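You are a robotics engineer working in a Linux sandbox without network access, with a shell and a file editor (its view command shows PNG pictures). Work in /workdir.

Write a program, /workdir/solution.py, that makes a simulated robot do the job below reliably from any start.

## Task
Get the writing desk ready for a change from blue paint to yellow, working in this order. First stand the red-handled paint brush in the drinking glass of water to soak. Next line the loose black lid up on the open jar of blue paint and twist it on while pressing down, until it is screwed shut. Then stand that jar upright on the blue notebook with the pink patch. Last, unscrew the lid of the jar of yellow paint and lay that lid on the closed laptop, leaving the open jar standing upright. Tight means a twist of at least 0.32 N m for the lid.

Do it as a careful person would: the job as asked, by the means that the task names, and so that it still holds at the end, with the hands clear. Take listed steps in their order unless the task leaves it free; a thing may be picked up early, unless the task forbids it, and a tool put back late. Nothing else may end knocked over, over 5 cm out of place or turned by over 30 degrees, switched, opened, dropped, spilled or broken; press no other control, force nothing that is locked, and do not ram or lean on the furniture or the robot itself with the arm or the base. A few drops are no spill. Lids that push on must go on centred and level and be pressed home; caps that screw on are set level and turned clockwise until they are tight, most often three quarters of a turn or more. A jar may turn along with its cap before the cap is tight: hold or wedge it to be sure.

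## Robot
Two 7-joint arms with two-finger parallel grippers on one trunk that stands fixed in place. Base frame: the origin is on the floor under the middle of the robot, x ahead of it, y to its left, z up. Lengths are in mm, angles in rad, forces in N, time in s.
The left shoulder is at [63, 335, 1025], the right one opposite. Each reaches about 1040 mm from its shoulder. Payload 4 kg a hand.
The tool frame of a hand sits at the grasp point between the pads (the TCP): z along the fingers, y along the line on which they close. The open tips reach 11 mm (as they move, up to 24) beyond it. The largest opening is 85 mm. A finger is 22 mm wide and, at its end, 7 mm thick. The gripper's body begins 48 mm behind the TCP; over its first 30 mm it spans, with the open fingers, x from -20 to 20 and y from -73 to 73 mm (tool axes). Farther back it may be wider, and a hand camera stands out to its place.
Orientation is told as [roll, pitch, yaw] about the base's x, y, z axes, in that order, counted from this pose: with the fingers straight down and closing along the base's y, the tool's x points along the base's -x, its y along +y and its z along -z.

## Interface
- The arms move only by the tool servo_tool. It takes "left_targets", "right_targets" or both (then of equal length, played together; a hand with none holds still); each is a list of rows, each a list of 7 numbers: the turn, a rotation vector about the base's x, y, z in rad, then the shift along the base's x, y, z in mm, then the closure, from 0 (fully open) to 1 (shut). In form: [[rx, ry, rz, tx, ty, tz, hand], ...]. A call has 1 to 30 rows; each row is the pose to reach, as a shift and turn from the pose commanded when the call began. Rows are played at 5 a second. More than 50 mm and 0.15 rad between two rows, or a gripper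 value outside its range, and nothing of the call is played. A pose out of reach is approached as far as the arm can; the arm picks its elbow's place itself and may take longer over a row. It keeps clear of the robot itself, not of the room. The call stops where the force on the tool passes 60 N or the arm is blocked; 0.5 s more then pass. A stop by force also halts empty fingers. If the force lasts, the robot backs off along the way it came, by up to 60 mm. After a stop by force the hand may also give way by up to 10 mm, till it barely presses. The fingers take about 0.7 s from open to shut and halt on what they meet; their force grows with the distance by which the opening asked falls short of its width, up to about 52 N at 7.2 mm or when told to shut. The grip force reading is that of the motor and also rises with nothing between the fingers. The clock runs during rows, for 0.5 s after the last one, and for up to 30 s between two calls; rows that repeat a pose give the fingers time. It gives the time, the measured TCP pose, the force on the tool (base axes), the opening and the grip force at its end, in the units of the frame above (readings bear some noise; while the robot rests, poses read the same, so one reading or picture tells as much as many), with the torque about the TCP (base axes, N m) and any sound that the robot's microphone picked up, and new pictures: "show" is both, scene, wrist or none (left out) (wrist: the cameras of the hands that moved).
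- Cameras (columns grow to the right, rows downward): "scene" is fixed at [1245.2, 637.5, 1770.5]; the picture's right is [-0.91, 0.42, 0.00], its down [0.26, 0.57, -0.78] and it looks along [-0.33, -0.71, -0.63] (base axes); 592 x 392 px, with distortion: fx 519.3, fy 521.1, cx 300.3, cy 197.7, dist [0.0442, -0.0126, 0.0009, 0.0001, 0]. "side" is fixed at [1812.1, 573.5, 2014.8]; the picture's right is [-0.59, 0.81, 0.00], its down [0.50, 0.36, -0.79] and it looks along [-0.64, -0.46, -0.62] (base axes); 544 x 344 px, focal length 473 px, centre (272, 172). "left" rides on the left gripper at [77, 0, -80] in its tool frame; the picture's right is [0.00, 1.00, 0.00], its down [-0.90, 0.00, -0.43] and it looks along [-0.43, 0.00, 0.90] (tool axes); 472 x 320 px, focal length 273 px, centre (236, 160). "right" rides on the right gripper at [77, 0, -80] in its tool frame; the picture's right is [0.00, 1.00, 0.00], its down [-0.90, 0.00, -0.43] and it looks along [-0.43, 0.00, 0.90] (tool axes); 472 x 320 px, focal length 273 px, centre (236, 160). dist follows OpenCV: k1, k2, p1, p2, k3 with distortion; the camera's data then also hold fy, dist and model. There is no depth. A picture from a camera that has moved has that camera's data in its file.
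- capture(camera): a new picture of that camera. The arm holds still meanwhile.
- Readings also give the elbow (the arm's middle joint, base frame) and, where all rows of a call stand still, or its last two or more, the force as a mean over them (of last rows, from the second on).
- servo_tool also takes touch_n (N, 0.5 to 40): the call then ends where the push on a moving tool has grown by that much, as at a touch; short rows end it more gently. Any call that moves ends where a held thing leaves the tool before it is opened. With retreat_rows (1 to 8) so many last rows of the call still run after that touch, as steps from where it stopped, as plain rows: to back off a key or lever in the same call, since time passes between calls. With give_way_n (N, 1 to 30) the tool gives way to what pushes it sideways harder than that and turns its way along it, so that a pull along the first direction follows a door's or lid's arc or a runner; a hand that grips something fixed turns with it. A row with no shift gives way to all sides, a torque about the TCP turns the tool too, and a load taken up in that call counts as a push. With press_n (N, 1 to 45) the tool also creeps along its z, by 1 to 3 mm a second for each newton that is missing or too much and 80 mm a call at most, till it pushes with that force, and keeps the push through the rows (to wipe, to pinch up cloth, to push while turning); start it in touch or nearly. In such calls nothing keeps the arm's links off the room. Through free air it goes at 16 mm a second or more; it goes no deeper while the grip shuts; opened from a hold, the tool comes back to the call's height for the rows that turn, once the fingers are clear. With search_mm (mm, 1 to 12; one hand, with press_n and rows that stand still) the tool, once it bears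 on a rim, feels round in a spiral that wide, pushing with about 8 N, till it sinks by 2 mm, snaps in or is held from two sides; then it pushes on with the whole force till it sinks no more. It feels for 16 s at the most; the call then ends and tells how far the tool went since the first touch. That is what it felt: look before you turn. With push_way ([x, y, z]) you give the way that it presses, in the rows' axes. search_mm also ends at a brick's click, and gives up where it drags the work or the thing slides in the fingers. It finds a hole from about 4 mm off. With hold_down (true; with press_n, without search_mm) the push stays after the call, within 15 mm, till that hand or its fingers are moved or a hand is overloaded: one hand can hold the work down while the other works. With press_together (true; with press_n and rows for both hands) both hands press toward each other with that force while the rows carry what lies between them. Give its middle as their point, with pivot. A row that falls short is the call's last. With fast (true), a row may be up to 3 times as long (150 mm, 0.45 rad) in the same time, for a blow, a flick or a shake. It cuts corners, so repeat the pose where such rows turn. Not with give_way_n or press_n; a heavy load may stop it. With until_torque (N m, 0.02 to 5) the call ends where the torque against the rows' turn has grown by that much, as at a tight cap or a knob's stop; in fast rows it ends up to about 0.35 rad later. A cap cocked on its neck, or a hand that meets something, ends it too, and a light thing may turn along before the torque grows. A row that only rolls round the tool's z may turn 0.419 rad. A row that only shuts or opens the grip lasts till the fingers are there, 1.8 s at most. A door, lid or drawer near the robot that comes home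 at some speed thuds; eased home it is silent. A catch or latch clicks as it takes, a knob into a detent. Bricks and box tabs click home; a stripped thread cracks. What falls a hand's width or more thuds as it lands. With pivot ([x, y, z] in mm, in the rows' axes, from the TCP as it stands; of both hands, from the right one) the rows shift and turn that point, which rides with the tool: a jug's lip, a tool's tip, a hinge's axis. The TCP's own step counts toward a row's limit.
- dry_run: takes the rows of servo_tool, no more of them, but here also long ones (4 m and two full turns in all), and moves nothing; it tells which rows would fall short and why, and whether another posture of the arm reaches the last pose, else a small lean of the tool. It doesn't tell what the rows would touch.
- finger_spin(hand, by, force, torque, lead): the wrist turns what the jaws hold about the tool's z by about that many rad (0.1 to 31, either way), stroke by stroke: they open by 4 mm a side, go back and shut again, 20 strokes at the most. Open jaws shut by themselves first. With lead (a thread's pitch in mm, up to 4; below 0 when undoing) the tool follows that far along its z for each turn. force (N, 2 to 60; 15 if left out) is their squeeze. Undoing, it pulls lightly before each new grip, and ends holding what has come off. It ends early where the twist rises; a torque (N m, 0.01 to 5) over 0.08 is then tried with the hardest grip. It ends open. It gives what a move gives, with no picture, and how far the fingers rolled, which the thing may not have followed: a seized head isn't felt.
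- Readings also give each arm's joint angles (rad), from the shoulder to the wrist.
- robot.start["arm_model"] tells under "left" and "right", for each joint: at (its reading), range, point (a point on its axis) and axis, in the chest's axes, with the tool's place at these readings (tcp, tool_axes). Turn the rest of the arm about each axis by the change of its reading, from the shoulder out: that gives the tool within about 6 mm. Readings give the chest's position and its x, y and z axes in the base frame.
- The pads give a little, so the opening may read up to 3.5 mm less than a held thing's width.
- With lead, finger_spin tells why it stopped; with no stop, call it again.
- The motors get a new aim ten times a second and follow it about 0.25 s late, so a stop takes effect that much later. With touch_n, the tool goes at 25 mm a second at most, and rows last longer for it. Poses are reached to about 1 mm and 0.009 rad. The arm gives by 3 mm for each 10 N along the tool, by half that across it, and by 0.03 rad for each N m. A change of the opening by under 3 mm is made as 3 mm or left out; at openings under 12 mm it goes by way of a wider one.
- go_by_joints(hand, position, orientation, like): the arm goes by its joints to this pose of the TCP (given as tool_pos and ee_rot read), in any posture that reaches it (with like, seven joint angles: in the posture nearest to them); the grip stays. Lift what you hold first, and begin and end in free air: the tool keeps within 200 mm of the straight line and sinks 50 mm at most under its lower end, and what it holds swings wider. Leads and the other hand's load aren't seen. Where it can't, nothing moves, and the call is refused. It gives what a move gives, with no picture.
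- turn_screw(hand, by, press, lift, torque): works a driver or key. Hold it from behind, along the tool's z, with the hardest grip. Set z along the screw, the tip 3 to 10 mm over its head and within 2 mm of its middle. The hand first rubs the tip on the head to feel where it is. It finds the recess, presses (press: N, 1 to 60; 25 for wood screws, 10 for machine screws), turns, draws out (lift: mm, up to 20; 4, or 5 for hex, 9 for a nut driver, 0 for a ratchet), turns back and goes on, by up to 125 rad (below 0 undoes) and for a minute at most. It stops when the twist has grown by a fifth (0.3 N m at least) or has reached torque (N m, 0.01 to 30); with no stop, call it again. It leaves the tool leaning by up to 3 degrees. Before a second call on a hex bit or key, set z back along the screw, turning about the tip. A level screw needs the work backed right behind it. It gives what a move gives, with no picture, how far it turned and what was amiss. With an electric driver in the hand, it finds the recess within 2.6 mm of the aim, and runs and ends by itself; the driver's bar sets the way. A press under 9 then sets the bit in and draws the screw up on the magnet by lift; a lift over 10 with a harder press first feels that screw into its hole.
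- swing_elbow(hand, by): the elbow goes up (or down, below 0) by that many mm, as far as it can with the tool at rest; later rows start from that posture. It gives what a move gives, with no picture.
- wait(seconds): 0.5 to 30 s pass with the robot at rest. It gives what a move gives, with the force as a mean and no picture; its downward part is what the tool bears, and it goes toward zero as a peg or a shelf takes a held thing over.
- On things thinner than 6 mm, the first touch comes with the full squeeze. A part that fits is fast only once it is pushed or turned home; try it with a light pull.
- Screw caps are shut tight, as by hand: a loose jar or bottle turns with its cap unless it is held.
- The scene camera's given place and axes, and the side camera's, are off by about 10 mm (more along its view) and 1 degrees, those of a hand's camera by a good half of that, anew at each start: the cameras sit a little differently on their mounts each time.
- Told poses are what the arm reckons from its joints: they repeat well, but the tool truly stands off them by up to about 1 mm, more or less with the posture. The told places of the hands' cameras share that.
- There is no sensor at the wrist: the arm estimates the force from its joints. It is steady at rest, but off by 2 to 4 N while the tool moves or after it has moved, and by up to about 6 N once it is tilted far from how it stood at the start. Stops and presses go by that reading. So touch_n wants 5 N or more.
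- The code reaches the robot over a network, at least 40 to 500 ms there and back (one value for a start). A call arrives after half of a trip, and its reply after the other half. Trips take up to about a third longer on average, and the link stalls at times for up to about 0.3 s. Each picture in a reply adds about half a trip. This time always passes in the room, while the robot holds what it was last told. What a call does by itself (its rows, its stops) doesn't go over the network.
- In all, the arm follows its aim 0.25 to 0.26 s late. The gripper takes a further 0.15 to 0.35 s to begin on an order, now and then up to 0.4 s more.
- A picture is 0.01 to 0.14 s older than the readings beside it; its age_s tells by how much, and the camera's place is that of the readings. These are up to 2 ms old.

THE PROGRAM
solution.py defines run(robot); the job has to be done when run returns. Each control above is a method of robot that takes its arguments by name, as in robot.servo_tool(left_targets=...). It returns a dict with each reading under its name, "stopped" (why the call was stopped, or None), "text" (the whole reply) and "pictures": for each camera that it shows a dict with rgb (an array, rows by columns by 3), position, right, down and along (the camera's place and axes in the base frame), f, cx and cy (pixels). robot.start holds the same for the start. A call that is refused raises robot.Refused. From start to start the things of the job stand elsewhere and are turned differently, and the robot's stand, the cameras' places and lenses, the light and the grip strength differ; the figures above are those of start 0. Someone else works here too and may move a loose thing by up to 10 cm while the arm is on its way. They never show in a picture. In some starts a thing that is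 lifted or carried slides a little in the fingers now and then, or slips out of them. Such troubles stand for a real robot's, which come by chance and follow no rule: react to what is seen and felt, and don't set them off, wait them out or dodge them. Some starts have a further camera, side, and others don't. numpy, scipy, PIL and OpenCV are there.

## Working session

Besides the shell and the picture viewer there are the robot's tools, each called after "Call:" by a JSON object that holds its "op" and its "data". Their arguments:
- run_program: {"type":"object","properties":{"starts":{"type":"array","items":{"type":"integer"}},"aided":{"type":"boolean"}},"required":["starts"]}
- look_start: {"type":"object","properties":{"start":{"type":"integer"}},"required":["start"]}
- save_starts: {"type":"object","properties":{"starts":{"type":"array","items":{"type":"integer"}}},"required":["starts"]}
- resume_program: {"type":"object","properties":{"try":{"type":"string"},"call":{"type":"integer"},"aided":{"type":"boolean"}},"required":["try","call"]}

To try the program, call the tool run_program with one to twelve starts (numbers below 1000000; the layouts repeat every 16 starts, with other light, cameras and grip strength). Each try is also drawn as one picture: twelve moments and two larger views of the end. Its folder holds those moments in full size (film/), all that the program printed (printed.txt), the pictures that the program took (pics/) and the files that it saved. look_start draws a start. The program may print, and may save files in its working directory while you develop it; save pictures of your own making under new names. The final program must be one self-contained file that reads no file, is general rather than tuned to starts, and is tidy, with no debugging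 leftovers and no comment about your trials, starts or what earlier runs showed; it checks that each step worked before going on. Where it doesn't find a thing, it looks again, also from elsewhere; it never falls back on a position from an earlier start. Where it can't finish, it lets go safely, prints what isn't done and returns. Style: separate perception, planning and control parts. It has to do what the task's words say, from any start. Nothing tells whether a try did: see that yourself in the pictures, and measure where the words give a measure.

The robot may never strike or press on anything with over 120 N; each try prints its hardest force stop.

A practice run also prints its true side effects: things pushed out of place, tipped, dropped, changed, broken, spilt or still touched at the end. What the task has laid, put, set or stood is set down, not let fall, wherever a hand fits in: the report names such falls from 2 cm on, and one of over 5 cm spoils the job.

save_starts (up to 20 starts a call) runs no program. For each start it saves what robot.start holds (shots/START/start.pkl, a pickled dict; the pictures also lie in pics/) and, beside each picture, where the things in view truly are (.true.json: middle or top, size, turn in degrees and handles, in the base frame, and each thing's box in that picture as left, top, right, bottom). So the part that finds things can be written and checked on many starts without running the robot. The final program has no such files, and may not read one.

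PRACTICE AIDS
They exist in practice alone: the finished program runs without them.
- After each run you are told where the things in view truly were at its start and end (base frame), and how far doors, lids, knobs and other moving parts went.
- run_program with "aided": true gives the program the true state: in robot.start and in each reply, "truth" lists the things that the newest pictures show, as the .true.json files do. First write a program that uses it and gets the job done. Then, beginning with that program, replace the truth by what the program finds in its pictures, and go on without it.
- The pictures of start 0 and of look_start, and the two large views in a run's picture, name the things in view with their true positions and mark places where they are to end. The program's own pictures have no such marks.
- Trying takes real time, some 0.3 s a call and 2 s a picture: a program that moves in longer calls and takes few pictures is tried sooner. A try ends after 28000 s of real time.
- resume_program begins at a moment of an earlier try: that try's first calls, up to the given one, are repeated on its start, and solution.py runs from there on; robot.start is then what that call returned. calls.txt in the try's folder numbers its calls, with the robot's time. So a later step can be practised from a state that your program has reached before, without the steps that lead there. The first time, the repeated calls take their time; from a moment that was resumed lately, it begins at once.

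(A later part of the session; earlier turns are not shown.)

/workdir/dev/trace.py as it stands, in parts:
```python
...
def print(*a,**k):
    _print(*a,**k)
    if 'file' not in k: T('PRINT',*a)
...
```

Call:
{"op": "run_program", "data": {"starts": [5000,5011,5023,5038,5042,5062]}}

```text
start 5000: the program ran to its end; ended at 576 s after 313 calls; force stops 0; side effects: none; picture: runs/051_start5000/film.png
truly, at the start (base frame, mm): paint brush middle [469.0, -532.0, 776.0], turned -135.0 degrees; water glass top [742.0, -434.0, 770.0], turned 134.0 degrees; paint jar middle [771.0, -332.0, 795.0], turned 120.0 degrees; notebook middle [541.0, -541.0, 766.0], turned 138.0 degrees; paint jar middle [785.0, -234.0, 795.0], turned 135.0 degrees; laptop middle [1014.0, -208.0, 766.0], turned 146.0 degrees; desk lamp arm middle [621.0, -737.0, 1034.0], turned to -0.3 degrees (shut -10.0, open 80.0); desk lamp head middle [683.0, -682.0, 1223.0], turned to 0.0 degrees (shut -50.0, open 10.0); potted snake plant middle [375.0, -847.0, 895.0], turned 135.0 degrees; charm drawing middle [567.0, -878.0, 1145.0], turned 171.0 degrees; knitted scarf middle [349.0, 177.0, 699.0], its own corners [[333.0, 95.0, 504.0], [515.0, 234.0, 557.0], [347.0, 238.0, 382.0], [291.0, 152.0, 388.0]], 12% lying open; charm drawing middle [568.0, -878.0, 1009.0], turned 171.0 degrees; desk lamp switch middle [598.0, -670.0, 795.0], turned to -0.0 degrees (shut 0.0, open 50.0); stone middle [305.0, -813.0, 807.0], turned 171.0 degrees; charm drawing middle [566.0, -878.0, 1284.0], turned 171.0 degrees; window planter middle [106.0, -762.0, 915.0], turned 171.0 degrees
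truly, at the end (base frame, mm): paint brush middle [770.0, -445.0, 878.0], turned -116.0 degrees; water glass top [742.0, -434.0, 770.0], turned 134.0 degrees; paint jar middle [551.0, -536.0, 806.0], turned 160.0 degrees; notebook middle [541.0, -541.0, 766.0], turned 138.0 degrees; paint jar middle [786.0, -237.0, 795.0], turned 134.0 degrees; laptop middle [1014.0, -208.0, 766.0], turned 146.0 degrees; pin box middle [1004.0, -467.0, 1168.0], turned -135.0 degrees; sticker pack middle [1082.0, -389.0, 1178.0], turned -135.0 degrees; lid middle [941.0, -199.0, 785.0], turned 67.0 degrees; woven desk mat middle [934.0, -276.0, 761.0], its own corners [[1313.0, -157.0, 761.0], [1058.0, 103.0, 761.0], [558.0, -386.0, 761.0], [812.0, -645.0, 761.0]], 100% lying open; drinking glass middle [742.0, -434.0, 823.0], turned 134.0 degrees; laptop lid middle [1015.0, -206.0, 775.0], turned to -0.0 degrees (shut 0.0, open 105.0); bead box middle [1075.0, -396.0, 1294.0], turned -135.0 degrees; postcard pack middle [993.0, -477.0, 1297.0], turned -135.0 degrees; greeting note middle [1089.0, -466.0, 960.0], turned -135.0 degrees; binder clip jaw middle [875.0, -590.0, 1139.0], turned to -0.0 degrees (shut 0.0, open 30.0)
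truly, parts that move: desk lamp arm turns from -10 (shut) to 80 (open) degrees: -0.3 at the start, -0.3 to -0.3 on the way, -0.3 at the end; desk lamp head turns from -50 (shut) to 10 (open) degrees: 0 at the start, 0 to 0.1 on the way, 0.1 at the end; desk lamp switch turns from 0 (shut) to 50 (open) degrees: -0 at the start, -0 to -0 on the way, -0 at the end; binder clip jaw turns from 0 (shut) to 30 (open) degrees: -0 at the start, -0 to -0 on the way, -0 at the end; binder clip jaw turns from 0 (shut) to 30 (open) degrees: -0 at the start, -0 to -0 on the way, -0 at the end; binder clip jaw turns from 0 (shut) to 30 (open) degrees: -0 at the start, -0 to -0 on the way, -0 at the end; laptop lid turns from 0 (shut) to 105 (open) degrees: -0 at the start, -0 to -0 on the way, -0 at the end; binder clip jaw turns from 0 (shut) to 30 (open) degrees: -0 at the start, -0 to -0 on the way, -0 at the end
All steps are done.

start 5011: the program ran to its end; ended at 520 s after 279 calls; force stops 0; side effects: none; picture: runs/051_start5011/film.png
truly, at the start (base frame, mm): paint brush middle [433.0, -497.0, 776.0], turned -135.0 degrees; water glass top [825.0, -371.0, 770.0], turned -179.0 degrees; paint jar middle [675.0, -250.0, 795.0], turned 116.0 degrees; notebook middle [506.0, -506.0, 766.0], turned 138.0 degrees; paint jar middle [750.0, -199.0, 795.0], turned 135.0 degrees; laptop middle [1048.0, -127.0, 766.0], turned -52.0 degrees; desk lamp arm middle [586.0, -702.0, 1034.0], turned to -0.3 degrees (shut -10.0, open 80.0); desk lamp switch middle [562.0, -634.0, 795.0], turned to -0.0 degrees (shut 0.0, open 50.0); desk lamp head middle [648.0, -646.0, 1223.0], turned to 0.0 degrees (shut -50.0, open 10.0); lid middle [581.0, -354.0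, 769.0], turned 134.0 degrees; desk lamp middle [582.0, -660.0, 789.0], turned 135.0 degrees; desk tray middle [650.0, -644.0, 783.0], turned 135.0 degrees; binder clip jaw middle [817.0, -578.0, 1139.0], turned to -0.0 degrees (shut 0.0, open 30.0); fair pass middle [742.0, -706.0, 1220.0], turned -135.0 degrees; charm drawing middle [533.0, -843.0, 1009.0], turned 171.0 degrees; fair pass middle [779.0, -672.0, 1210.0], turned -135.0 degrees
truly, at the end (base frame, mm): paint brush middle [855.0, -373.0, 878.0], turned -101.0 degrees; water glass top [825.0, -371.0, 770.0], turned -179.0 degrees; paint jar middle [518.0, -490.0, 806.0], turned 143.0 degrees; notebook middle [506.0, -506.0, 766.0], turned 138.0 degrees; paint jar middle [753.0, -200.0, 795.0], turned 132.0 degrees; laptop middle [1048.0, -127.0, 766.0], turned -52.0 degrees; pin box middle [969.0, -431.0, 1168.0], turned -135.0 degrees; sticker pack middle [1047.0, -354.0, 1178.0], turned -135.0 degrees; drinking glass middle [825.0, -371.0, 823.0], turned -179.0 degrees; woven desk mat middle [899.0, -241.0, 761.0], its own corners [[1278.0, -122.0, 761.0], [1023.0, 138.0, 761.0], [523.0, -351.0, 761.0], [777.0, -610.0, 761.0]], 100% lying open; lid middle [940.0, -91.0, 785.0], turned 104.0 degrees; bead box middle [1039.0, -361.0, 1294.0], turned -135.0 degrees; postcard pack middle [958.0, -442.0, 1297.0], turned -135.0 degrees; greeting note middle [1053.0, -431.0, 960.0], turned -135.0 degrees; binder clip jaw middle [839.0, -555.0, 1139.0], turned to -0.0 degrees (shut 0.0, open 30.0); brush pen middle [891.0, -543.0, 995.0], turned -135.0 degrees
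truly, parts that move: desk lamp arm turns from -10 (shut) to 80 (open) degrees: -0.3 at the start, -0.3 to -0.3 on the way, -0.3 at the end; desk lamp switch turns from 0 (shut) to 50 (open) degrees: -0 at the start, -0 to -0 on the way, -0 at the end; desk lamp head turns from -50 (shut) to 10 (open) degrees: 0 at the start, 0 to 0.1 on the way, 0.1 at the end; binder clip jaw turns from 0 (shut) to 30 (open) degrees: -0 at the start, -0 to -0 on the way, -0 at the end; binder clip jaw turns from 0 (shut) to 30 (open) degrees: -0 at the start, -0 to -0 on the way, -0 at the end; binder clip jaw turns from 0 (shut) to 30 (open) degrees: -0 at the start, -0 to -0 on the way, -0 at the end; binder clip jaw turns from 0 (shut) to 30 (open) degrees: -0 at the start, -0 to -0 on the way, -0 at the end; binder clip jaw turns from 0 (shut) to 30 (open) degrees: -0 at the start, -0 to -0 on the way, -0 at the end
All steps are done.

start 5023: the program ran to its end; ended at 532 s after 290 calls; force stops 0; side effects: none; picture: runs/051_start5023/film.png
truly, at the start (base frame, mm): paint brush middle [504.0, -497.0, 776.0], turned -135.0 degrees; water glass top [830.0, -445.0, 770.0], turned -127.0 degrees; paint jar middle [752.0, -317.0, 795.0], turned -34.0 degrees; notebook middle [576.0, -506.0, 766.0], turned 138.0 degrees; paint jar middle [821.0, -198.0, 795.0], turned 135.0 degrees; laptop middle [1061.0, -293.0, 766.0], turned -135.0 degrees; potted snake plant middle [410.0, -812.0, 895.0], turned 135.0 degrees; desk lamp arm middle [657.0, -702.0, 1034.0], turned to -0.3 degrees (shut -10.0, open 80.0); stone middle [340.0, -778.0, 807.0], turned 171.0 degrees; desk lamp switch middle [633.0, -634.0, 795.0], turned to -0.0 degrees (shut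 0.0, open 50.0); charm drawing middle [603.0, -843.0, 1009.0], turned 171.0 degrees; window planter middle [141.0, -726.0, 915.0], turned 171.0 degrees; desk lamp middle [653.0, -660.0, 789.0], turned 135.0 degrees; charm drawing middle [602.0, -843.0, 1145.0], turned 171.0 degrees; desk lamp head middle [719.0, -646.0, 1223.0], turned to 0.0 degrees (shut -50.0, open 10.0); lid middle [651.0, -353.0, 769.0], turned 135.0 degrees
truly, at the end (base frame, mm): paint brush middle [852.0, -466.0, 878.0], turned -127.0 degrees; water glass top [830.0, -445.0, 770.0], turned -127.0 degrees; paint jar middle [585.0, -485.0, 806.0], turned -2.0 degrees; notebook middle [576.0, -506.0, 766.0], turned 138.0 degrees; paint jar middle [822.0, -201.0, 795.0], turned 134.0 degrees; laptop middle [1061.0, -293.0, 766.0], turned -135.0 degrees; pin box middle [1039.0, -431.0, 1168.0], turned -135.0 degrees; sticker pack middle [1117.0, -354.0, 1178.0], turned -135.0 degrees; lid middle [962.0, -318.0, 784.0], turned 76.0 degrees; woven desk mat middle [969.0, -241.0, 761.0], its own corners [[1349.0, -122.0, 761.0], [1094.0, 138.0, 761.0], [593.0, -351.0, 761.0], [848.0, -610.0, 761.0]], 100% lying open; bead box middle [1110.0, -361.0, 1294.0], turned -135.0 degrees; postcard pack middle [1029.0, -442.0, 1297.0], turned -135.0 degrees; greeting note middle [1124.0, -431.0, 960.0], turned -135.0 degrees; binder clip jaw middle [910.0, -555.0, 1139.0], turned to -0.0 degrees (shut 0.0, open 30.0); binder clip middle [913.0, -558.0, 1135.0], turned 135.0 degrees; laptop lid middle [1059.0, -291.0, 775.0], turned to -0.0 degrees (shut 0.0, open 105.0)
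truly, parts that move: desk lamp arm turns from -10 (shut) to 80 (open) degrees: -0.3 at the start, -0.3 to -0.3 on the way, -0.3 at the end; desk lamp switch turns from 0 (shut) to 50 (open) degrees: -0 at the start, -0 to -0 on the way, -0 at the end; desk lamp head turns from -50 (shut) to 10 (open) degrees: 0 at the start, 0 to 0.1 on the way, 0.1 at the end; binder clip jaw turns from 0 (shut) to 30 (open) degrees: -0 at the start, -0 to -0 on the way, -0 at the end; binder clip jaw turns from 0 (shut) to 30 (open) degrees: -0 at the start, -0 to -0 on the way, -0 at the end; binder clip jaw turns from 0 (shut) to 30 (open) degrees: -0 at the start, -0 to -0 on the way, -0 at the end; binder clip jaw turns from 0 (shut) to 30 (open) degrees: -0 at the start, -0 to -0 on the way, -0 at the end; laptop lid turns from 0 (shut) to 105 (open) degrees: -0 at the start, -0 to -0 on the way, -0 at the end
All steps are done.

start 5038: the program ran to its end; ended at 521 s after 286 calls; force stops 0; side effects: none; picture: runs/051_start5038/film.png
truly, at the start (base frame, mm): paint brush middle [433.0, -497.0, 776.0], turned -135.0 degrees; water glass top [758.0, -417.0, 770.0], turned -11.0 degrees; paint jar middle [862.0, -319.0, 795.0], turned 171.0 degrees; notebook middle [506.0, -506.0, 766.0], turned 138.0 degrees; paint jar middle [750.0, -198.0, 795.0], turned 135.0 degrees; laptop middle [1032.0, -171.0, 766.0], turned -57.0 degrees; desk lamp arm middle [586.0, -702.0, 1034.0], turned to -0.3 degrees (shut -10.0, open 80.0); potted snake plant middle [340.0, -812.0, 895.0], turned 135.0 degrees; desk lamp head middle [648.0, -646.0, 1223.0], turned to 0.0 degrees (shut -50.0, open 10.0); desk lamp switch middle [562.0, -634.0, 795.0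], turned to -0.0 degrees (shut 0.0, open 50.0); charm drawing middle [533.0, -843.0, 1009.0], turned 171.0 degrees; charm drawing middle [532.0, -843.0, 1145.0], turned 171.0 degrees; stone middle [269.0, -778.0, 807.0], turned 171.0 degrees; desk lamp middle [582.0, -660.0, 789.0], turned 135.0 degrees; lid middle [580.0, -354.0, 769.0], turned 134.0 degrees; lid middle [750.0, -199.0, 826.0], turned 135.0 degrees
truly, at the end (base frame, mm): paint brush middle [786.0, -427.0, 878.0], turned -114.0 degrees; water glass top [758.0, -417.0, 770.0], turned -11.0 degrees; paint jar middle [518.0, -493.0, 806.0], turned 160.0 degrees; notebook middle [506.0, -506.0, 766.0], turned 138.0 degrees; paint jar middle [753.0, -198.0, 795.0], turned 135.0 degrees; laptop middle [1032.0, -171.0, 766.0], turned -57.0 degrees; pin box middle [969.0, -431.0, 1168.0], turned -135.0 degrees; sticker pack middle [1047.0, -354.0, 1178.0], turned -135.0 degrees; lid middle [941.0, -130.0, 784.0], turned 77.0 degrees; woven desk mat middle [899.0, -241.0, 761.0], its own corners [[1278.0, -122.0, 761.0], [1023.0, 138.0, 761.0], [524.0, -351.0, 761.0], [777.0, -610.0, 761.0]], 100% lying open; drinking glass middle [758.0, -417.0, 823.0], turned -11.0 degrees; bead box middle [1039.0, -361.0, 1294.0], turned -135.0 degrees; postcard pack middle [958.0, -442.0, 1297.0], turned -135.0 degrees; greeting note middle [1053.0, -431.0, 960.0], turned -135.0 degrees; binder clip jaw middle [839.0, -555.0, 1139.0], turned to -0.0 degrees (shut 0.0, open 30.0); brush pen middle [891.0, -543.0, 995.0], turned -135.0 degrees
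truly, parts that move: desk lamp arm turns from -10 (shut) to 80 (open) degrees: -0.3 at the start, -0.3 to -0.3 on the way, -0.3 at the end; desk lamp head turns from -50 (shut) to 10 (open) degrees: 0 at the start, 0 to 0 on the way, 0 at the end; desk lamp switch turns from 0 (shut) to 50 (open) degrees: -0 at the start, -0 to -0 on the way, -0 at the end; binder clip jaw turns from 0 (shut) to 30 (open) degrees: -0 at the start, -0 to -0 on the way, -0 at the end; binder clip jaw turns from 0 (shut) to 30 (open) degrees: -0 at the start, -0 to -0 on the way, -0 at the end; binder clip jaw turns from 0 (shut) to 30 (open) degrees: -0 at the start, -0 to -0 on the way, -0 at the end; binder clip jaw turns from 0 (shut) to 30 (open) degrees: -0 at the start, -0 to -0 on the way, -0 at the end; binder clip jaw turns from 0 (shut) to 30 (open) degrees: -0 at the start, -0 to -0 on the way, -0 at the end
All steps are done.

start 5042: the program ran to its end; ended at 490 s after 274 calls; force stops 0; side effects: none; picture: runs/051_start5042/film.png
truly, at the start (base frame, mm): paint brush middle [469.0, -532.0, 776.0], turned -135.0 degrees; water glass top [769.0, -486.0, 770.0], turned -90.0 degrees; paint jar middle [740.0, -310.0, 795.0], turned -47.0 degrees; notebook middle [541.0, -541.0, 766.0], turned 138.0 degrees; paint jar middle [785.0, -234.0, 795.0], turned 135.0 degrees; laptop middle [1040.0, -145.0, 766.0], turned -162.0 degrees; desk lamp arm middle [621.0, -737.0, 1034.0], turned to -0.3 degrees (shut -10.0, open 80.0); desk lamp head middle [683.0, -682.0, 1223.0], turned to 0.0 degrees (shut -50.0, open 10.0); charm drawing middle [568.0, -878.0, 1009.0], turned 171.0 degrees; potted snake plant middle [375.0, -847.0, 895.0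], turned 135.0 degrees; desk lamp switch middle [598.0, -670.0, 795.0], turned to -0.0 degrees (shut 0.0, open 50.0); charm drawing middle [567.0, -878.0, 1145.0], turned 171.0 degrees; desk lamp middle [617.0, -695.0, 789.0], turned 135.0 degrees; stone middle [305.0, -813.0, 807.0], turned 171.0 degrees; fair pass middle [777.0, -742.0, 1220.0], turned -135.0 degrees; desk tray middle [686.0, -679.0, 783.0], turned 135.0 degrees
truly, at the end (base frame, mm): paint brush middle [781.0, -513.0, 878.0], turned -168.0 degrees; water glass top [769.0, -486.0, 770.0], turned -90.0 degrees; paint jar middle [542.0, -529.0, 806.0], turned -48.0 degrees; notebook middle [541.0, -541.0, 766.0], turned 138.0 degrees; paint jar middle [787.0, -236.0, 795.0], turned 135.0 degrees; laptop middle [1040.0, -145.0, 766.0], turned -162.0 degrees; pin box middle [1004.0, -467.0, 1168.0], turned -135.0 degrees; sticker pack middle [1082.0, -389.0, 1178.0], turned -135.0 degrees; lid middle [949.0, -148.0, 785.0], turned 56.0 degrees; woven desk mat middle [934.0, -276.0, 761.0], its own corners [[1313.0, -157.0, 761.0], [1058.0, 103.0, 761.0], [558.0, -386.0, 761.0], [812.0, -645.0, 761.0]], 100% lying open; bead box middle [1075.0, -396.0, 1294.0], turned -135.0 degrees; postcard pack middle [993.0, -477.0, 1297.0], turned -135.0 degrees; greeting note middle [1089.0, -466.0, 960.0], turned -135.0 degrees; binder clip jaw middle [875.0, -590.0, 1139.0], turned to -0.0 degrees (shut 0.0, open 30.0); brush pen middle [926.0, -578.0, 995.0], turned -135.0 degrees; laptop lid middle [1040.0, -143.0, 775.0], turned to -0.0 degrees (shut 0.0, open 105.0)
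truly, parts that move: desk lamp arm turns from -10 (shut) to 80 (open) degrees: -0.3 at the start, -0.3 to -0.3 on the way, -0.3 at the end; desk lamp head turns from -50 (shut) to 10 (open) degrees: 0 at the start, 0 to 0.1 on the way, 0.1 at the end; desk lamp switch turns from 0 (shut) to 50 (open) degrees: -0 at the start, -0 to -0 on the way, -0 at the end; binder clip jaw turns from 0 (shut) to 30 (open) degrees: -0 at the start, -0 to -0 on the way, -0 at the end; binder clip jaw turns from 0 (shut) to 30 (open) degrees: -0 at the start, -0 to -0 on the way, -0 at the end; binder clip jaw turns from 0 (shut) to 30 (open) degrees: -0 at the start, -0 to -0 on the way, -0 at the end; laptop lid turns from 0 (shut) to 105 (open) degrees: -0 at the start, -0 to -0 on the way, -0 at the end; writing desk drawer slides from 0 (shut) to 270 (open) mm: 0 at the start, 0 to 0 on the way, 0 at the end
All steps are done.

start 5062: the program ran to its end; ended at 554 s after 284 calls; force stops 0; side effects: none; picture: runs/051_start5062/film.png
truly, at the start (base frame, mm): paint brush middle [469.0, -532.0, 776.0], turned -135.0 degrees; water glass top [773.0, -496.0, 770.0], turned -15.0 degrees; paint jar middle [729.0, -351.0, 795.0], turned 154.0 degrees; notebook middle [541.0, -541.0, 766.0], turned 138.0 degrees; paint jar middle [785.0, -234.0, 795.0], turned 135.0 degrees; laptop middle [1006.0, -129.0, 766.0], turned 52.0 degrees; knitted scarf middle [349.0, 177.0, 699.0], its own corners [[333.0, 95.0, 504.0], [515.0, 234.0, 557.0], [347.0, 238.0, 382.0], [291.0, 152.0, 388.0]], 12% lying open; desk lamp arm middle [621.0, -737.0, 1034.0], turned to -0.3 degrees (shut -10.0, open 80.0); potted snake plant middle [375.0, -847.0, 895.0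], turned 135.0 degrees; lid middle [616.0, -389.0, 769.0], turned 134.0 degrees; desk lamp head middle [683.0, -682.0, 1223.0], turned to 0.0 degrees (shut -50.0, open 10.0); stone middle [305.0, -813.0, 807.0], turned 171.0 degrees; window planter middle [106.0, -762.0, 915.0], turned 171.0 degrees
truly, at the end (base frame, mm): paint brush middle [784.0, -523.0, 878.0], turned -167.0 degrees; water glass top [773.0, -496.0, 770.0], turned -15.0 degrees; paint jar middle [549.0, -535.0, 806.0], turned -160.0 degrees; notebook middle [541.0, -541.0, 766.0], turned 138.0 degrees; paint jar middle [786.0, -235.0, 795.0], turned 133.0 degrees; laptop middle [1006.0, -129.0, 766.0], turned 52.0 degrees; pin box middle [1004.0, -467.0, 1168.0], turned -135.0 degrees; sticker pack middle [1082.0, -389.0, 1178.0], turned -135.0 degrees; lid middle [914.0, -165.0, 785.0], turned 55.0 degrees; woven desk mat middle [934.0, -276.0, 761.0], its own corners [[1313.0, -157.0, 761.0], [1058.0, 103.0, 761.0], [558.0, -386.0, 761.0], [812.0, -645.0, 761.0]], 100% lying open; bead box middle [1075.0, -396.0, 1294.0], turned -135.0 degrees; laptop lid middle [1008.0, -131.0, 775.0], turned to -0.0 degrees (shut 0.0, open 105.0); postcard pack middle [993.0, -477.0, 1297.0], turned -135.0 degrees; greeting note middle [1089.0, -466.0, 960.0], turned -135.0 degrees; binder clip jaw middle [875.0, -590.0, 1139.0], turned to -0.0 degrees (shut 0.0, open 30.0); brush pen middle [926.0, -578.0, 995.0], turned -135.0 degrees
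truly, parts that move: desk lamp arm turns from -10 (shut) to 80 (open) degrees: -0.3 at the start, -0.3 to -0.3 on the way, -0.3 at the end; desk lamp head turns from -50 (shut) to 10 (open) degrees: 0 at the start, 0 to 0.1 on the way, 0.1 at the end; binder clip jaw turns from 0 (shut) to 30 (open) degrees: -0 at the start, -0 to -0 on the way, -0 at the end; binder clip jaw turns from 0 (shut) to 30 (open) degrees: -0 at the start, -0 to -0 on the way, -0 at the end; desk lamp switch turns from 0 (shut) to 50 (open) degrees: -0 at the start, -0 to -0 on the way, -0 at the end; laptop lid turns from 0 (shut) to 105 (open) degrees: -0 at the start, -0 to -0 on the way, -0 at the end; binder clip jaw turns from 0 (shut) to 30 (open) degrees: -0 at the start, -0 to -0 on the way, -0 at the end; binder clip jaw turns from 0 (shut) to 30 (open) degrees: -0 at the start, -0 to -0 on the way, -0 at the end
All steps are done.
```

```bash
cd /workdir; cmp solution.py dev/final_v3.py && python3 -c "print([s%16 for s in (5104,5121,5141,5161,5175,5188)])"
```

```text
[0, 1, 5, 9, 7, 4]
```

Call:
{"op": "run_program", "data": {"starts": [5104,5121,5141,5161,5175,5188]}}

```text
start 5104: the program ran to its end; ended at 584 s after 331 calls; force stops 0; side effects: none; picture: runs/052_start5104/film.png
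truly, at the start (base frame, mm): paint brush middle [469.0, -532.0, 776.0], turned -135.0 degrees; water glass top [742.0, -366.0, 770.0], turned 94.0 degrees; paint jar middle [815.0, -496.0, 795.0], turned -139.0 degrees; notebook middle [541.0, -541.0, 766.0], turned 138.0 degrees; paint jar middle [785.0, -234.0, 795.0], turned 135.0 degrees; laptop middle [1088.0, -288.0, 766.0], turned 46.0 degrees; knitted scarf middle [349.0, 177.0, 699.0], its own corners [[333.0, 95.0, 504.0], [515.0, 234.0, 557.0], [347.0, 238.0, 382.0], [291.0, 152.0, 388.0]], 12% lying open; lid middle [616.0, -389.0, 769.0], turned 134.0 degrees; desk lamp arm middle [621.0, -737.0, 1034.0], turned to -0.3 degrees (shut -10.0, open 80.0); potted snake plant middle [375.0, -847.0, 895.0], turned 135.0 degrees; stone middle [305.0, -813.0, 807.0], turned 171.0 degrees; window planter middle [106.0, -762.0, 915.0], turned 171.0 degrees; desk lamp middle [617.0, -695.0, 789.0], turned 135.0 degrees
truly, at the end (base frame, mm): paint brush middle [760.0, -390.0, 878.0], turned -138.0 degrees; water glass top [742.0, -366.0, 770.0], turned 94.0 degrees; paint jar middle [548.0, -525.0, 806.0], turned -94.0 degrees; notebook middle [541.0, -541.0, 766.0], turned 138.0 degrees; paint jar middle [789.0, -234.0, 795.0], turned 135.0 degrees; laptop middle [1088.0, -288.0, 766.0], turned 46.0 degrees; pin box middle [1004.0, -467.0, 1168.0], turned -135.0 degrees; sticker pack middle [1082.0, -389.0, 1178.0], turned -135.0 degrees; drinking glass middle [742.0, -366.0, 823.0], turned 94.0 degrees; woven desk mat middle [934.0, -276.0, 761.0], its own corners [[1313.0, -157.0, 761.0], [1058.0, 103.0, 761.0], [558.0, -386.0, 761.0], [812.0, -645.0, 761.0]], 100% lying open; lid middle [1013.0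, -324.0, 785.0], turned 74.0 degrees; bead box middle [1075.0, -396.0, 1294.0], turned -135.0 degrees; postcard pack middle [993.0, -477.0, 1297.0], turned -135.0 degrees; greeting note middle [1089.0, -466.0, 960.0], turned -135.0 degrees; binder clip jaw middle [875.0, -590.0, 1139.0], turned to -0.0 degrees (shut 0.0, open 30.0); binder clip middle [878.0, -593.0, 1135.0], turned 135.0 degrees
truly, parts that move: desk lamp arm turns from -10 (shut) to 80 (open) degrees: -0.3 at the start, -0.3 to -0.3 on the way, -0.3 at the end; desk lamp head turns from -50 (shut) to 10 (open) degrees: 0 at the start, 0 to 0.1 on the way, 0.1 at the end; binder clip jaw turns from 0 (shut) to 30 (open) degrees: -0 at the start, -0 to -0 on the way, -0 at the end; binder clip jaw turns from 0 (shut) to 30 (open) degrees: -0 at the start, -0 to -0 on the way, -0 at the end; desk lamp switch turns from 0 (shut) to 50 (open) degrees: -0 at the start, -0 to -0 on the way, -0 at the end; binder clip jaw turns from 0 (shut) to 30 (open) degrees: -0 at the start, -0 to -0 on the way, -0 at the end; binder clip jaw turns from 0 (shut) to 30 (open) degrees: -0 at the start, -0 to -0 on the way, -0 at the end; laptop lid turns from 0 (shut) to 105 (open) degrees: -0 at the start, -0 to -0 on the way, -0 at the end
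All steps are done.

start 5121: the program ran to its end; ended at 596 s after 311 calls; force stops 0; side effects: none; picture: runs/052_start5121/film.png
truly, at the start (base frame, mm): paint brush middle [469.0, -532.0, 776.0], turned -135.0 degrees; water glass top [822.0, -355.0, 770.0], turned -57.0 degrees; paint jar middle [872.0, -442.0, 795.0], turned 55.0 degrees; notebook middle [541.0, -541.0, 766.0], turned 138.0 degrees; paint jar middle [786.0, -234.0, 795.0], turned 135.0 degrees; laptop middle [1021.0, -124.0, 766.0], turned -55.0 degrees; desk lamp arm middle [621.0, -737.0, 1034.0], turned to -0.3 degrees (shut -10.0, open 80.0); desk lamp head middle [683.0, -682.0, 1223.0], turned to 0.0 degrees (shut -50.0, open 10.0); charm drawing middle [567.0, -878.0, 1145.0], turned 171.0 degrees; charm drawing middle [568.0, -878.0, 1009.0], turned 171.0 degrees; desk lamp switch middle [598.0, -670.0, 795.0], turned to -0.0 degrees (shut 0.0, open 50.0); potted snake plant middle [375.0, -847.0, 895.0], turned 135.0 degrees; charm drawing middle [566.0, -878.0, 1284.0], turned 171.0 degrees; fair pass middle [763.0, -728.0, 1285.0], turned -135.0 degrees; fair pass middle [777.0, -742.0, 1220.0], turned -135.0 degrees; fair pass middle [800.0, -694.0, 1250.0], turned -135.0 degrees
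truly, at the end (base frame, mm): paint brush middle [847.0, -370.0, 878.0], turned -117.0 degrees; water glass top [822.0, -355.0, 770.0], turned -57.0 degrees; paint jar middle [549.0, -528.0, 806.0], turned 45.0 degrees; notebook middle [541.0, -541.0, 766.0], turned 138.0 degrees; paint jar middle [787.0, -237.0, 795.0], turned 135.0 degrees; laptop middle [1021.0, -124.0, 766.0], turned -55.0 degrees; drinking glass middle [822.0, -355.0, 823.0], turned -57.0 degrees; pin box middle [1004.0, -467.0, 1168.0], turned -135.0 degrees; sticker pack middle [1082.0, -389.0, 1178.0], turned -135.0 degrees; woven desk mat middle [934.0, -276.0, 761.0], its own corners [[1313.0, -157.0, 761.0], [1058.0, 103.0, 761.0], [560.0, -385.0, 761.0], [812.0, -645.0, 761.0]], 100% lying open; lid middle [924.0, -76.0, 785.0], turned 71.0 degrees; bead box middle [1075.0, -396.0, 1294.0], turned -135.0 degrees; postcard pack middle [993.0, -477.0, 1297.0], turned -135.0 degrees; greeting note middle [1089.0, -466.0, 960.0], turned -135.0 degrees; binder clip jaw middle [875.0, -590.0, 1139.0], turned to -0.0 degrees (shut 0.0, open 30.0); binder clip middle [878.0, -593.0, 1135.0], turned 135.0 degrees
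truly, parts that move: desk lamp arm turns from -10 (shut) to 80 (open) degrees: -0.3 at the start, -0.3 to -0.3 on the way, -0.3 at the end; desk lamp head turns from -50 (shut) to 10 (open) degrees: 0 at the start, 0 to 0.1 on the way, 0.1 at the end; desk lamp switch turns from 0 (shut) to 50 (open) degrees: -0 at the start, -0 to -0 on the way, -0 at the end; binder clip jaw turns from 0 (shut) to 30 (open) degrees: -0 at the start, -0 to -0 on the way, -0 at the end; binder clip jaw turns from 0 (shut) to 30 (open) degrees: -0 at the start, -0 to -0 on the way, -0 at the end; binder clip jaw turns from 0 (shut) to 30 (open) degrees: -0 at the start, -0 to -0 on the way, -0 at the end; laptop lid turns from 0 (shut) to 105 (open) degrees: -0 at the start, -0 to -0 on the way, -0 at the end; writing desk drawer slides from 0 (shut) to 270 (open) mm: 0 at the start, 0 to 0 on the way, 0 at the end
While trying to stand the brush in the glass: the right hand lost what it held.
All steps are done.

start 5141: the program ran to its end; ended at 547 s after 273 calls; force stops 0; side effects: none; picture: runs/052_start5141/film.png
truly, at the start (base frame, mm): paint brush middle [398.0, -462.0, 776.0], turned -135.0 degrees; water glass top [714.0, -416.0, 770.0], turned 89.0 degrees; paint jar middle [639.0, -337.0, 795.0], turned -148.0 degrees; notebook middle [470.0, -470.0, 766.0], turned 138.0 degrees; paint jar middle [715.0, -163.0, 795.0], turned 135.0 degrees; laptop middle [916.0, -237.0, 766.0], turned -136.0 degrees; desk lamp arm middle [551.0, -667.0, 1034.0], turned to -0.3 degrees (shut -10.0, open 80.0); charm drawing middle [496.0, -808.0, 1145.0], turned 171.0 degrees; charm drawing middle [497.0, -808.0, 1009.0], turned 171.0 degrees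; desk lamp head middle [613.0, -611.0, 1223.0], turned to 0.0 degrees (shut -50.0, open 10.0); potted snake plant middle [304.0, -776.0, 895.0], turned 135.0 degrees; charm drawing middle [495.0, -807.0, 1284.0], turned 171.0 degrees; fair pass middle [706.0, -671.0, 1220.0], turned -135.0 degrees; desk lamp switch middle [527.0, -599.0, 795.0], turned to -0.0 degrees (shut 0.0, open 50.0); fair pass middle [692.0, -657.0, 1285.0], turned -135.0 degrees; fair pass middle [729.0, -623.0, 1250.0], turned -135.0 degrees
truly, at the end (base frame, mm): paint brush middle [725.0, -443.0, 878.0], turned -166.0 degrees; water glass top [714.0, -416.0, 770.0], turned 89.0 degrees; paint jar middle [484.0, -457.0, 806.0], turned -102.0 degrees; notebook middle [470.0, -470.0, 766.0], turned 138.0 degrees; paint jar middle [717.0, -164.0, 795.0], turned 135.0 degrees; laptop middle [916.0, -237.0, 766.0], turned -136.0 degrees; pin box middle [933.0, -396.0, 1168.0], turned -135.0 degrees; sticker pack middle [1011.0, -318.0, 1178.0], turned -135.0 degrees; lid middle [797.0, -262.0, 784.0], turned 104.0 degrees; woven desk mat middle [863.0, -205.0, 761.0], its own corners [[1243.0, -86.0, 761.0], [988.0, 173.0, 761.0], [487.0, -315.0, 761.0], [742.0, -575.0, 761.0]], 100% lying open; laptop lid middle [914.0, -235.0, 775.0], turned to -0.0 degrees (shut 0.0, open 105.0); bead box middle [1004.0, -325.0, 1294.0], turned -135.0 degrees; postcard pack middle [923.0, -407.0, 1297.0], turned -135.0 degrees; greeting note middle [1018.0, -396.0, 960.0], turned -135.0 degrees; binder clip jaw middle [804.0, -520.0, 1139.0], turned to -0.0 degrees (shut 0.0, open 30.0); binder clip middle [807.0, -523.0, 1135.0], turned 135.0 degrees
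truly, parts that move: desk lamp arm turns from -10 (shut) to 80 (open) degrees: -0.3 at the start, -0.3 to -0.3 on the way, -0.3 at the end; desk lamp head turns from -50 (shut) to 10 (open) degrees: 0 at the start, 0 to 0.1 on the way, 0.1 at the end; desk lamp switch turns from 0 (shut) to 50 (open) degrees: -0 at the start, -0 to -0 on the way, -0 at the end; binder clip jaw turns from 0 (shut) to 30 (open) degrees: -0 at the start, -0 to -0 on the way, -0 at the end; binder clip jaw turns from 0 (shut) to 30 (open) degrees: -0 at the start, -0 to -0 on the way, -0 at the end; binder clip jaw turns from 0 (shut) to 30 (open) degrees: -0 at the start, -0 to -0 on the way, -0 at the end; laptop lid turns from 0 (shut) to 105 (open) degrees: -0 at the start, -0 to -0 on the way, -0 at the end; binder clip jaw turns from 0 (shut) to 30 (open) degrees: -0 at the start, -0 to -0 on the way, -0 at the end
All steps are done.

start 5161: the program ran to its end; ended at 777 s after 428 calls; force stops 0; side effects: none; picture: runs/052_start5161/film.png
truly, at the start (base frame, mm): paint brush middle [504.0, -497.0, 776.0], turned -135.0 degrees; water glass top [755.0, -308.0, 770.0], turned 31.0 degrees; paint jar middle [875.0, -419.0, 795.0], turned 171.0 degrees; notebook middle [576.0, -506.0, 766.0], turned 138.0 degrees; paint jar middle [821.0, -198.0, 795.0], turned 135.0 degrees; laptop middle [1052.0, -98.0, 766.0], turned -53.0 degrees; desk lamp arm middle [657.0, -702.0, 1034.0], turned to -0.3 degrees (shut -10.0, open 80.0); desk lamp head middle [719.0, -646.0, 1223.0], turned to 0.0 degrees (shut -50.0, open 10.0); desk lamp switch middle [633.0, -634.0, 795.0], turned to -0.0 degrees (shut 0.0, open 50.0); potted snake plant middle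 [410.0, -812.0, 895.0], turned 135.0 degrees; lid middle [651.0, -354.0, 769.0], turned 135.0 degrees; stone middle [340.0, -778.0, 807.0], turned 171.0 degrees; charm drawing middle [602.0, -843.0, 1145.0], turned 171.0 degrees; charm drawing middle [603.0, -843.0, 1009.0], turned 171.0 degrees; desk lamp middle [653.0, -660.0, 789.0], turned 135.0 degrees; window planter middle [141.0, -726.0, 915.0], turned 171.0 degrees
truly, at the end (base frame, mm): paint brush middle [776.0, -329.0, 878.0], turned -125.0 degrees; water glass top [755.0, -308.0, 770.0], turned 31.0 degrees; paint jar middle [578.0, -495.0, 806.0], turned -172.0 degrees; notebook middle [576.0, -506.0, 766.0], turned 138.0 degrees; paint jar middle [829.0, -192.0, 795.0], turned -72.0 degrees; laptop middle [1052.0, -98.0, 766.0], turned -53.0 degrees; pin box middle [1039.0, -431.0, 1168.0], turned -135.0 degrees; sticker pack middle [1117.0, -354.0, 1178.0], turned -135.0 degrees; drinking glass middle [755.0, -308.0, 824.0], turned 31.0 degrees; woven desk mat middle [969.0, -241.0, 761.0], its own corners [[1349.0, -122.0, 761.0], [1094.0, 138.0, 761.0], [593.0, -351.0, 761.0], [848.0, -610.0, 761.0]], 100% lying open; lid middle [973.0, -48.0, 785.0], turned 117.0 degrees; bead box middle [1110.0, -361.0, 1294.0], turned -135.0 degrees; laptop lid middle [1051.0, -99.0, 775.0], turned to -0.0 degrees (shut 0.0, open 105.0); postcard pack middle [1029.0, -442.0, 1297.0], turned -135.0 degrees; greeting note middle [1124.0, -431.0, 960.0], turned -135.0 degrees; binder clip jaw middle [910.0, -555.0, 1139.0], turned to -0.0 degrees (shut 0.0, open 30.0)
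truly, parts that move: desk lamp arm turns from -10 (shut) to 80 (open) degrees: -0.3 at the start, -0.3 to -0.3 on the way, -0.3 at the end; desk lamp head turns from -50 (shut) to 10 (open) degrees: 0 at the start, 0 to 0.1 on the way, 0.1 at the end; desk lamp switch turns from 0 (shut) to 50 (open) degrees: -0 at the start, -0 to -0 on the way, -0 at the end; binder clip jaw turns from 0 (shut) to 30 (open) degrees: -0 at the start, -0 to -0 on the way, -0 at the end; binder clip jaw turns from 0 (shut) to 30 (open) degrees: -0 at the start, -0 to -0 on the way, -0 at the end; binder clip jaw turns from 0 (shut) to 30 (open) degrees: -0 at the start, -0 to -0 on the way, -0 at the end; binder clip jaw turns from 0 (shut) to 30 (open) degrees: -0 at the start, -0 to -0 on the way, -0 at the end; laptop lid turns from 0 (shut) to 105 (open) degrees: -0 at the start, -0 to -0 on the way, -0 at the end
While trying to lay the yellow jar's lid on the laptop: there is no way for the lid to the laptop.
All steps are done.

start 5175: the program ran to its end; ended at 499 s after 241 calls; force stops 0; side effects: none; picture: runs/052_start5175/film.png
truly, at the start (base frame, mm): paint brush middle [469.0, -532.0, 776.0], turned -135.0 degrees; water glass top [717.0, -436.0, 770.0], turned -21.0 degrees; paint jar middle [653.0, -311.0, 795.0], turned -152.0 degrees; notebook middle [541.0, -541.0, 766.0], turned 138.0 degrees; paint jar middle [785.0, -234.0, 795.0], turned 135.0 degrees; laptop middle [996.0, -317.0, 766.0], turned 53.0 degrees; desk lamp arm middle [621.0, -737.0, 1034.0], turned to -0.3 degrees (shut -10.0, open 80.0); desk lamp head middle [683.0, -682.0, 1223.0], turned to 0.0 degrees (shut -50.0, open 10.0); charm drawing middle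 [567.0, -878.0, 1145.0], turned 171.0 degrees; charm drawing middle [568.0, -878.0, 1009.0], turned 171.0 degrees; potted snake plant middle [375.0, -847.0, 895.0], turned 135.0 degrees; desk lamp switch middle [598.0, -670.0, 795.0], turned to -0.0 degrees (shut 0.0, open 50.0); knitted scarf middle [349.0, 177.0, 699.0], its own corners [[333.0, 95.0, 504.0], [515.0, 234.0, 557.0], [347.0, 238.0, 382.0], [291.0, 152.0, 388.0]], 12% lying open; fair pass middle [763.0, -728.0, 1285.0], turned -135.0 degrees; stone middle [305.0, -813.0, 807.0], turned 171.0 degrees; fair pass middle [777.0, -742.0, 1220.0], turned -135.0 degrees
truly, at the end (base frame, mm): paint brush middle [738.0, -456.0, 878.0], turned -127.0 degrees; water glass top [717.0, -436.0, 770.0], turned -21.0 degrees; paint jar middle [555.0, -528.0, 806.0], turned -103.0 degrees; notebook middle [541.0, -541.0, 766.0], turned 138.0 degrees; paint jar middle [789.0, -232.0, 795.0], turned 136.0 degrees; laptop middle [996.0, -317.0, 766.0], turned 53.0 degrees; pin box middle [1004.0, -467.0, 1168.0], turned -135.0 degrees; sticker pack middle [1082.0, -389.0, 1178.0], turned -135.0 degrees; lid middle [896.0, -363.0, 784.0], turned 76.0 degrees; woven desk mat middle [934.0, -276.0, 761.0], its own corners [[1313.0, -157.0, 761.0], [1058.0, 103.0, 761.0], [558.0, -386.0, 761.0], [812.0, -645.0, 761.0]], 100% lying open; laptop lid middle [998.0, -319.0, 775.0], turned to -0.0 degrees (shut 0.0, open 105.0); bead box middle [1075.0, -396.0, 1294.0], turned -135.0 degrees; drinking glass middle [717.0, -435.0, 823.0], turned -21.0 degrees; postcard pack middle [993.0, -477.0, 1297.0], turned -135.0 degrees; greeting note middle [1089.0, -466.0, 960.0], turned -135.0 degrees; binder clip jaw middle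 [875.0, -590.0, 1139.0], turned to -0.0 degrees (shut 0.0, open 30.0)
truly, parts that move: desk lamp arm turns from -10 (shut) to 80 (open) degrees: -0.3 at the start, -0.3 to -0.3 on the way, -0.3 at the end; desk lamp head turns from -50 (shut) to 10 (open) degrees: 0 at the start, 0 to 0.1 on the way, 0.1 at the end; desk lamp switch turns from 0 (shut) to 50 (open) degrees: -0 at the start, -0 to -0 on the way, -0 at the end; binder clip jaw turns from 0 (shut) to 30 (open) degrees: -0 at the start, -0 to -0 on the way, -0 at the end; binder clip jaw turns from 0 (shut) to 30 (open) degrees: -0 at the start, -0 to -0 on the way, -0 at the end; binder clip jaw turns from 0 (shut) to 30 (open) degrees: -0 at the start, -0 to -0 on the way, -0 at the end; binder clip jaw turns from 0 (shut) to 30 (open) degrees: -0 at the start, -0 to -0 on the way, -0 at the end; laptop lid turns from 0 (shut) to 105 (open) degrees: -0 at the start, -0 to -0 on the way, -0 at the end
All steps are done.

start 5188: the program ran to its end; ended at 841 s after 407 calls; force stops 0; side effects: none; picture: runs/052_start5188/film.png
truly, at the start (base frame, mm): paint brush middle [504.0, -497.0, 776.0], turned -135.0 degrees; water glass top [776.0, -408.0, 770.0], turned -126.0 degrees; paint jar middle [897.0, -424.0, 795.0], turned 128.0 degrees; notebook middle [576.0, -506.0, 766.0], turned 138.0 degrees; paint jar middle [821.0, -198.0, 795.0], turned 135.0 degrees; laptop middle [1078.0, -109.0, 766.0], turned -19.0 degrees; desk lamp arm middle [657.0, -702.0, 1034.0], turned to -0.3 degrees (shut -10.0, open 80.0); potted snake plant middle [410.0, -812.0, 895.0], turned 135.0 degrees; charm drawing middle [603.0, -843.0, 1009.0], turned 171.0 degrees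; charm drawing middle [602.0, -843.0, 1145.0], turned 171.0 degrees; desk lamp switch middle [633.0, -634.0, 795.0], turned to -0.0 degrees (shut 0.0, open 50.0); stone middle [340.0, -778.0, 807.0], turned 171.0 degrees; desk lamp head middle [719.0, -646.0, 1223.0], turned to 0.0 degrees (shut -50.0, open 10.0); desk lamp middle [653.0, -660.0, 789.0], turned 135.0 degrees; charm drawing middle [601.0, -843.0, 1284.0], turned 171.0 degrees; desk tray middle [721.0, -644.0, 783.0], turned 135.0 degrees
truly, at the end (base frame, mm): paint brush middle [760.0, -427.0, 878.0], turned -126.0 degrees; water glass top [737.0, -408.0, 770.0], turned -125.0 degrees; paint jar middle [582.0, -490.0, 806.0], turned 101.0 degrees; notebook middle [576.0, -506.0, 766.0], turned 138.0 degrees; paint jar middle [820.0, -199.0, 795.0], turned 135.0 degrees; laptop middle [1078.0, -109.0, 766.0], turned -19.0 degrees; pin box middle [1039.0, -431.0, 1168.0], turned -135.0 degrees; sticker pack middle [1117.0, -354.0, 1178.0], turned -135.0 degrees; lid middle [1016.0, -119.0, 785.0], turned 48.0 degrees; woven desk mat middle [969.0, -241.0, 761.0], its own corners [[1349.0, -122.0, 761.0], [1094.0, 138.0, 761.0], [593.0, -350.0, 761.0], [848.0, -610.0, 761.0]], 100% lying open; bead box middle [1110.0, -361.0, 1294.0], turned -135.0 degrees; greeting note middle [1124.0, -431.0, 960.0], turned -135.0 degrees; postcard pack middle [1029.0, -442.0, 1297.0], turned -135.0 degrees; binder clip jaw middle [910.0, -555.0, 1139.0], turned to -0.0 degrees (shut 0.0, open 30.0); drinking glass middle [737.0, -408.0, 824.0], turned -125.0 degrees; brush pen middle [962.0, -543.0, 995.0], turned -135.0 degrees
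truly, parts that move: desk lamp arm turns from -10 (shut) to 80 (open) degrees: -0.3 at the start, -0.3 to -0.3 on the way, -0.3 at the end; desk lamp switch turns from 0 (shut) to 50 (open) degrees: -0 at the start, -0 to -0 on the way, -0 at the end; desk lamp head turns from -50 (shut) to 10 (open) degrees: 0 at the start, 0 to 0.2 on the way, 0.2 at the end; binder clip jaw turns from 0 (shut) to 30 (open) degrees: -0 at the start, -0 to -0 on the way, -0 at the end; binder clip jaw turns from 0 (shut) to 30 (open) degrees: -0 at the start, -0 to -0 on the way, -0 at the end; binder clip jaw turns from 0 (shut) to 30 (open) degrees: -0 at the start, -0 to -0 on the way, -0 at the end; binder clip jaw turns from 0 (shut) to 30 (open) degrees: -0 at the start, -0 to -0 on the way, -0 at the end; binder clip jaw turns from 0 (shut) to 30 (open) degrees: -0 at the start, -0 to -0 on the way, -0 at the end
While trying to stand the blue jar on the notebook: the blue jar has slipped.
All steps are done.
```

```bash
cd /workdir; awk '{printf "%s:%d:%s ", $1,$2,substr($4,1,1)}' runs/052_start5161/calls.txt | cut -d' ' -f235-430; ls runs/052_start5161/pics | grep png | tail -50 | tr '\n' ' '
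```

```text
235:428:s 236:430:s 237:434:s 238:436:s 239:437:s 240:438:s 241:441:s 242:444:s 243:445:s 244:446:s 245:449:s 246:451:s 247:454:s 248:455:s 249:456:s 250:459:s 251:461:s 252:464:s 253:465:s 254:466:s 255:469:s 256:471:s 257:473:s 258:475:s 259:475:s 260:478:s 261:480:s 262:483:s 263:485:s 264:485:s 265:488:s 266:490:s 267:493:s 268:497:s 269:499:s 270:501:s 271:504:s 272:507:s 273:508:s 274:511:s 275:515:s 276:517:g 277:518:s 278:518:c 279:520:s 280:520:c 281:525:s 282:525:c 283:526:s 284:526:c 285:530:s 286:530:c 287:532:s 288:532:c 289:534:s 290:534:c 291:538:s 292:541:s 293:543:s 294:545:s 295:545:c 296:548:s 297:550:s 298:550:c 299:551:s 300:556:s 301:558:s 302:561:s 303:562:s 304:563:s 305:565:s 306:567:s 307:571:s 308:573:s 309:574:s 310:577:s 311:578:s 312:581:s 313:582:s 314:583:s 315:585:s 316:586:s 317:588:s 318:590:s 319:591:s 320:593:s 321:594:s 322:598:s 323:600:s 324:600:s 325:603:s 326:606:s 327:610:s 328:612:s 329:612:s 330:615:s 331:617:s 332:619:s 333:620:s 334:621:s 335:623:s 336:624:s 337:629:s 338:630:s 339:631:s 340:634:s 341:636:s 342:639:s 343:640:s 344:641:s 345:643:s 346:645:s 347:646:s 348:650:s 349:652:s 350:655:s 351:657:s 352:659:s 353:660:s 354:662:s 355:663:s 356:664:s 357:666:s 358:667:s 359:669:s 360:670:s 361:671:s 362:673:s 363:674:s 364:676:s 365:677:s 366:678:s 367:678:s 368:679:s 369:680:s 370:681:s 371:682:s 372:685:s 373:691:s 374:693:s 375:693:c 376:698:s 377:700:s 378:701:s 379:702:s 380:704:s 381:705:s 382:707:s 383:708:s 384:710:s 385:711:s 386:712:s 387:714:s 388:715:s 389:717:s 390:718:s 391:719:s 392:721:s 393:722:s 394:724:s 395:725:s 396:727:s 397:728:s 398:730:s 399:731:s 400:733:s 401:736:s 402:737:s 403:738:s 404:739:s 405:739:s 406:740:s 407:742:s 408:743:s 409:744:s 410:747:s 411:749:s 412:753:s 413:757:s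 414:759:g 415:760:s 416:760:c 417:763:s 418:764:c 419:768:s 420:768:c 421:770:s 422:770:c 423:773:s 424:773:c 425:775:s 426:775:c 427:776:s 428:776:c 
104_right.png 106_right.png 109_right.png 113_right.png 121_left.png 125_left.png 130_left.png 133_right.png 135_right.png 137_right.png 139_right.png 142_right.png 144_right.png 150_right.png 153_right.png 156_right.png 209_left.png 211_right.png 213_right.png 216_right.png 218_right.png 220_right.png 222_right.png 226_right.png 249_left.png 251_right.png 253_right.png 256_right.png 258_right.png 260_right.png 262_right.png 267_right.png 270_right.png 319_left.png 321_right.png 323_right.png 326_right.png 328_right.png 330_right.png 332_right.png 337_right.png 340_right.png 422_right.png 465_left.png 467_right.png 469_right.png 471_right.png 473_right.png 475_right.png 477_right.png 
```

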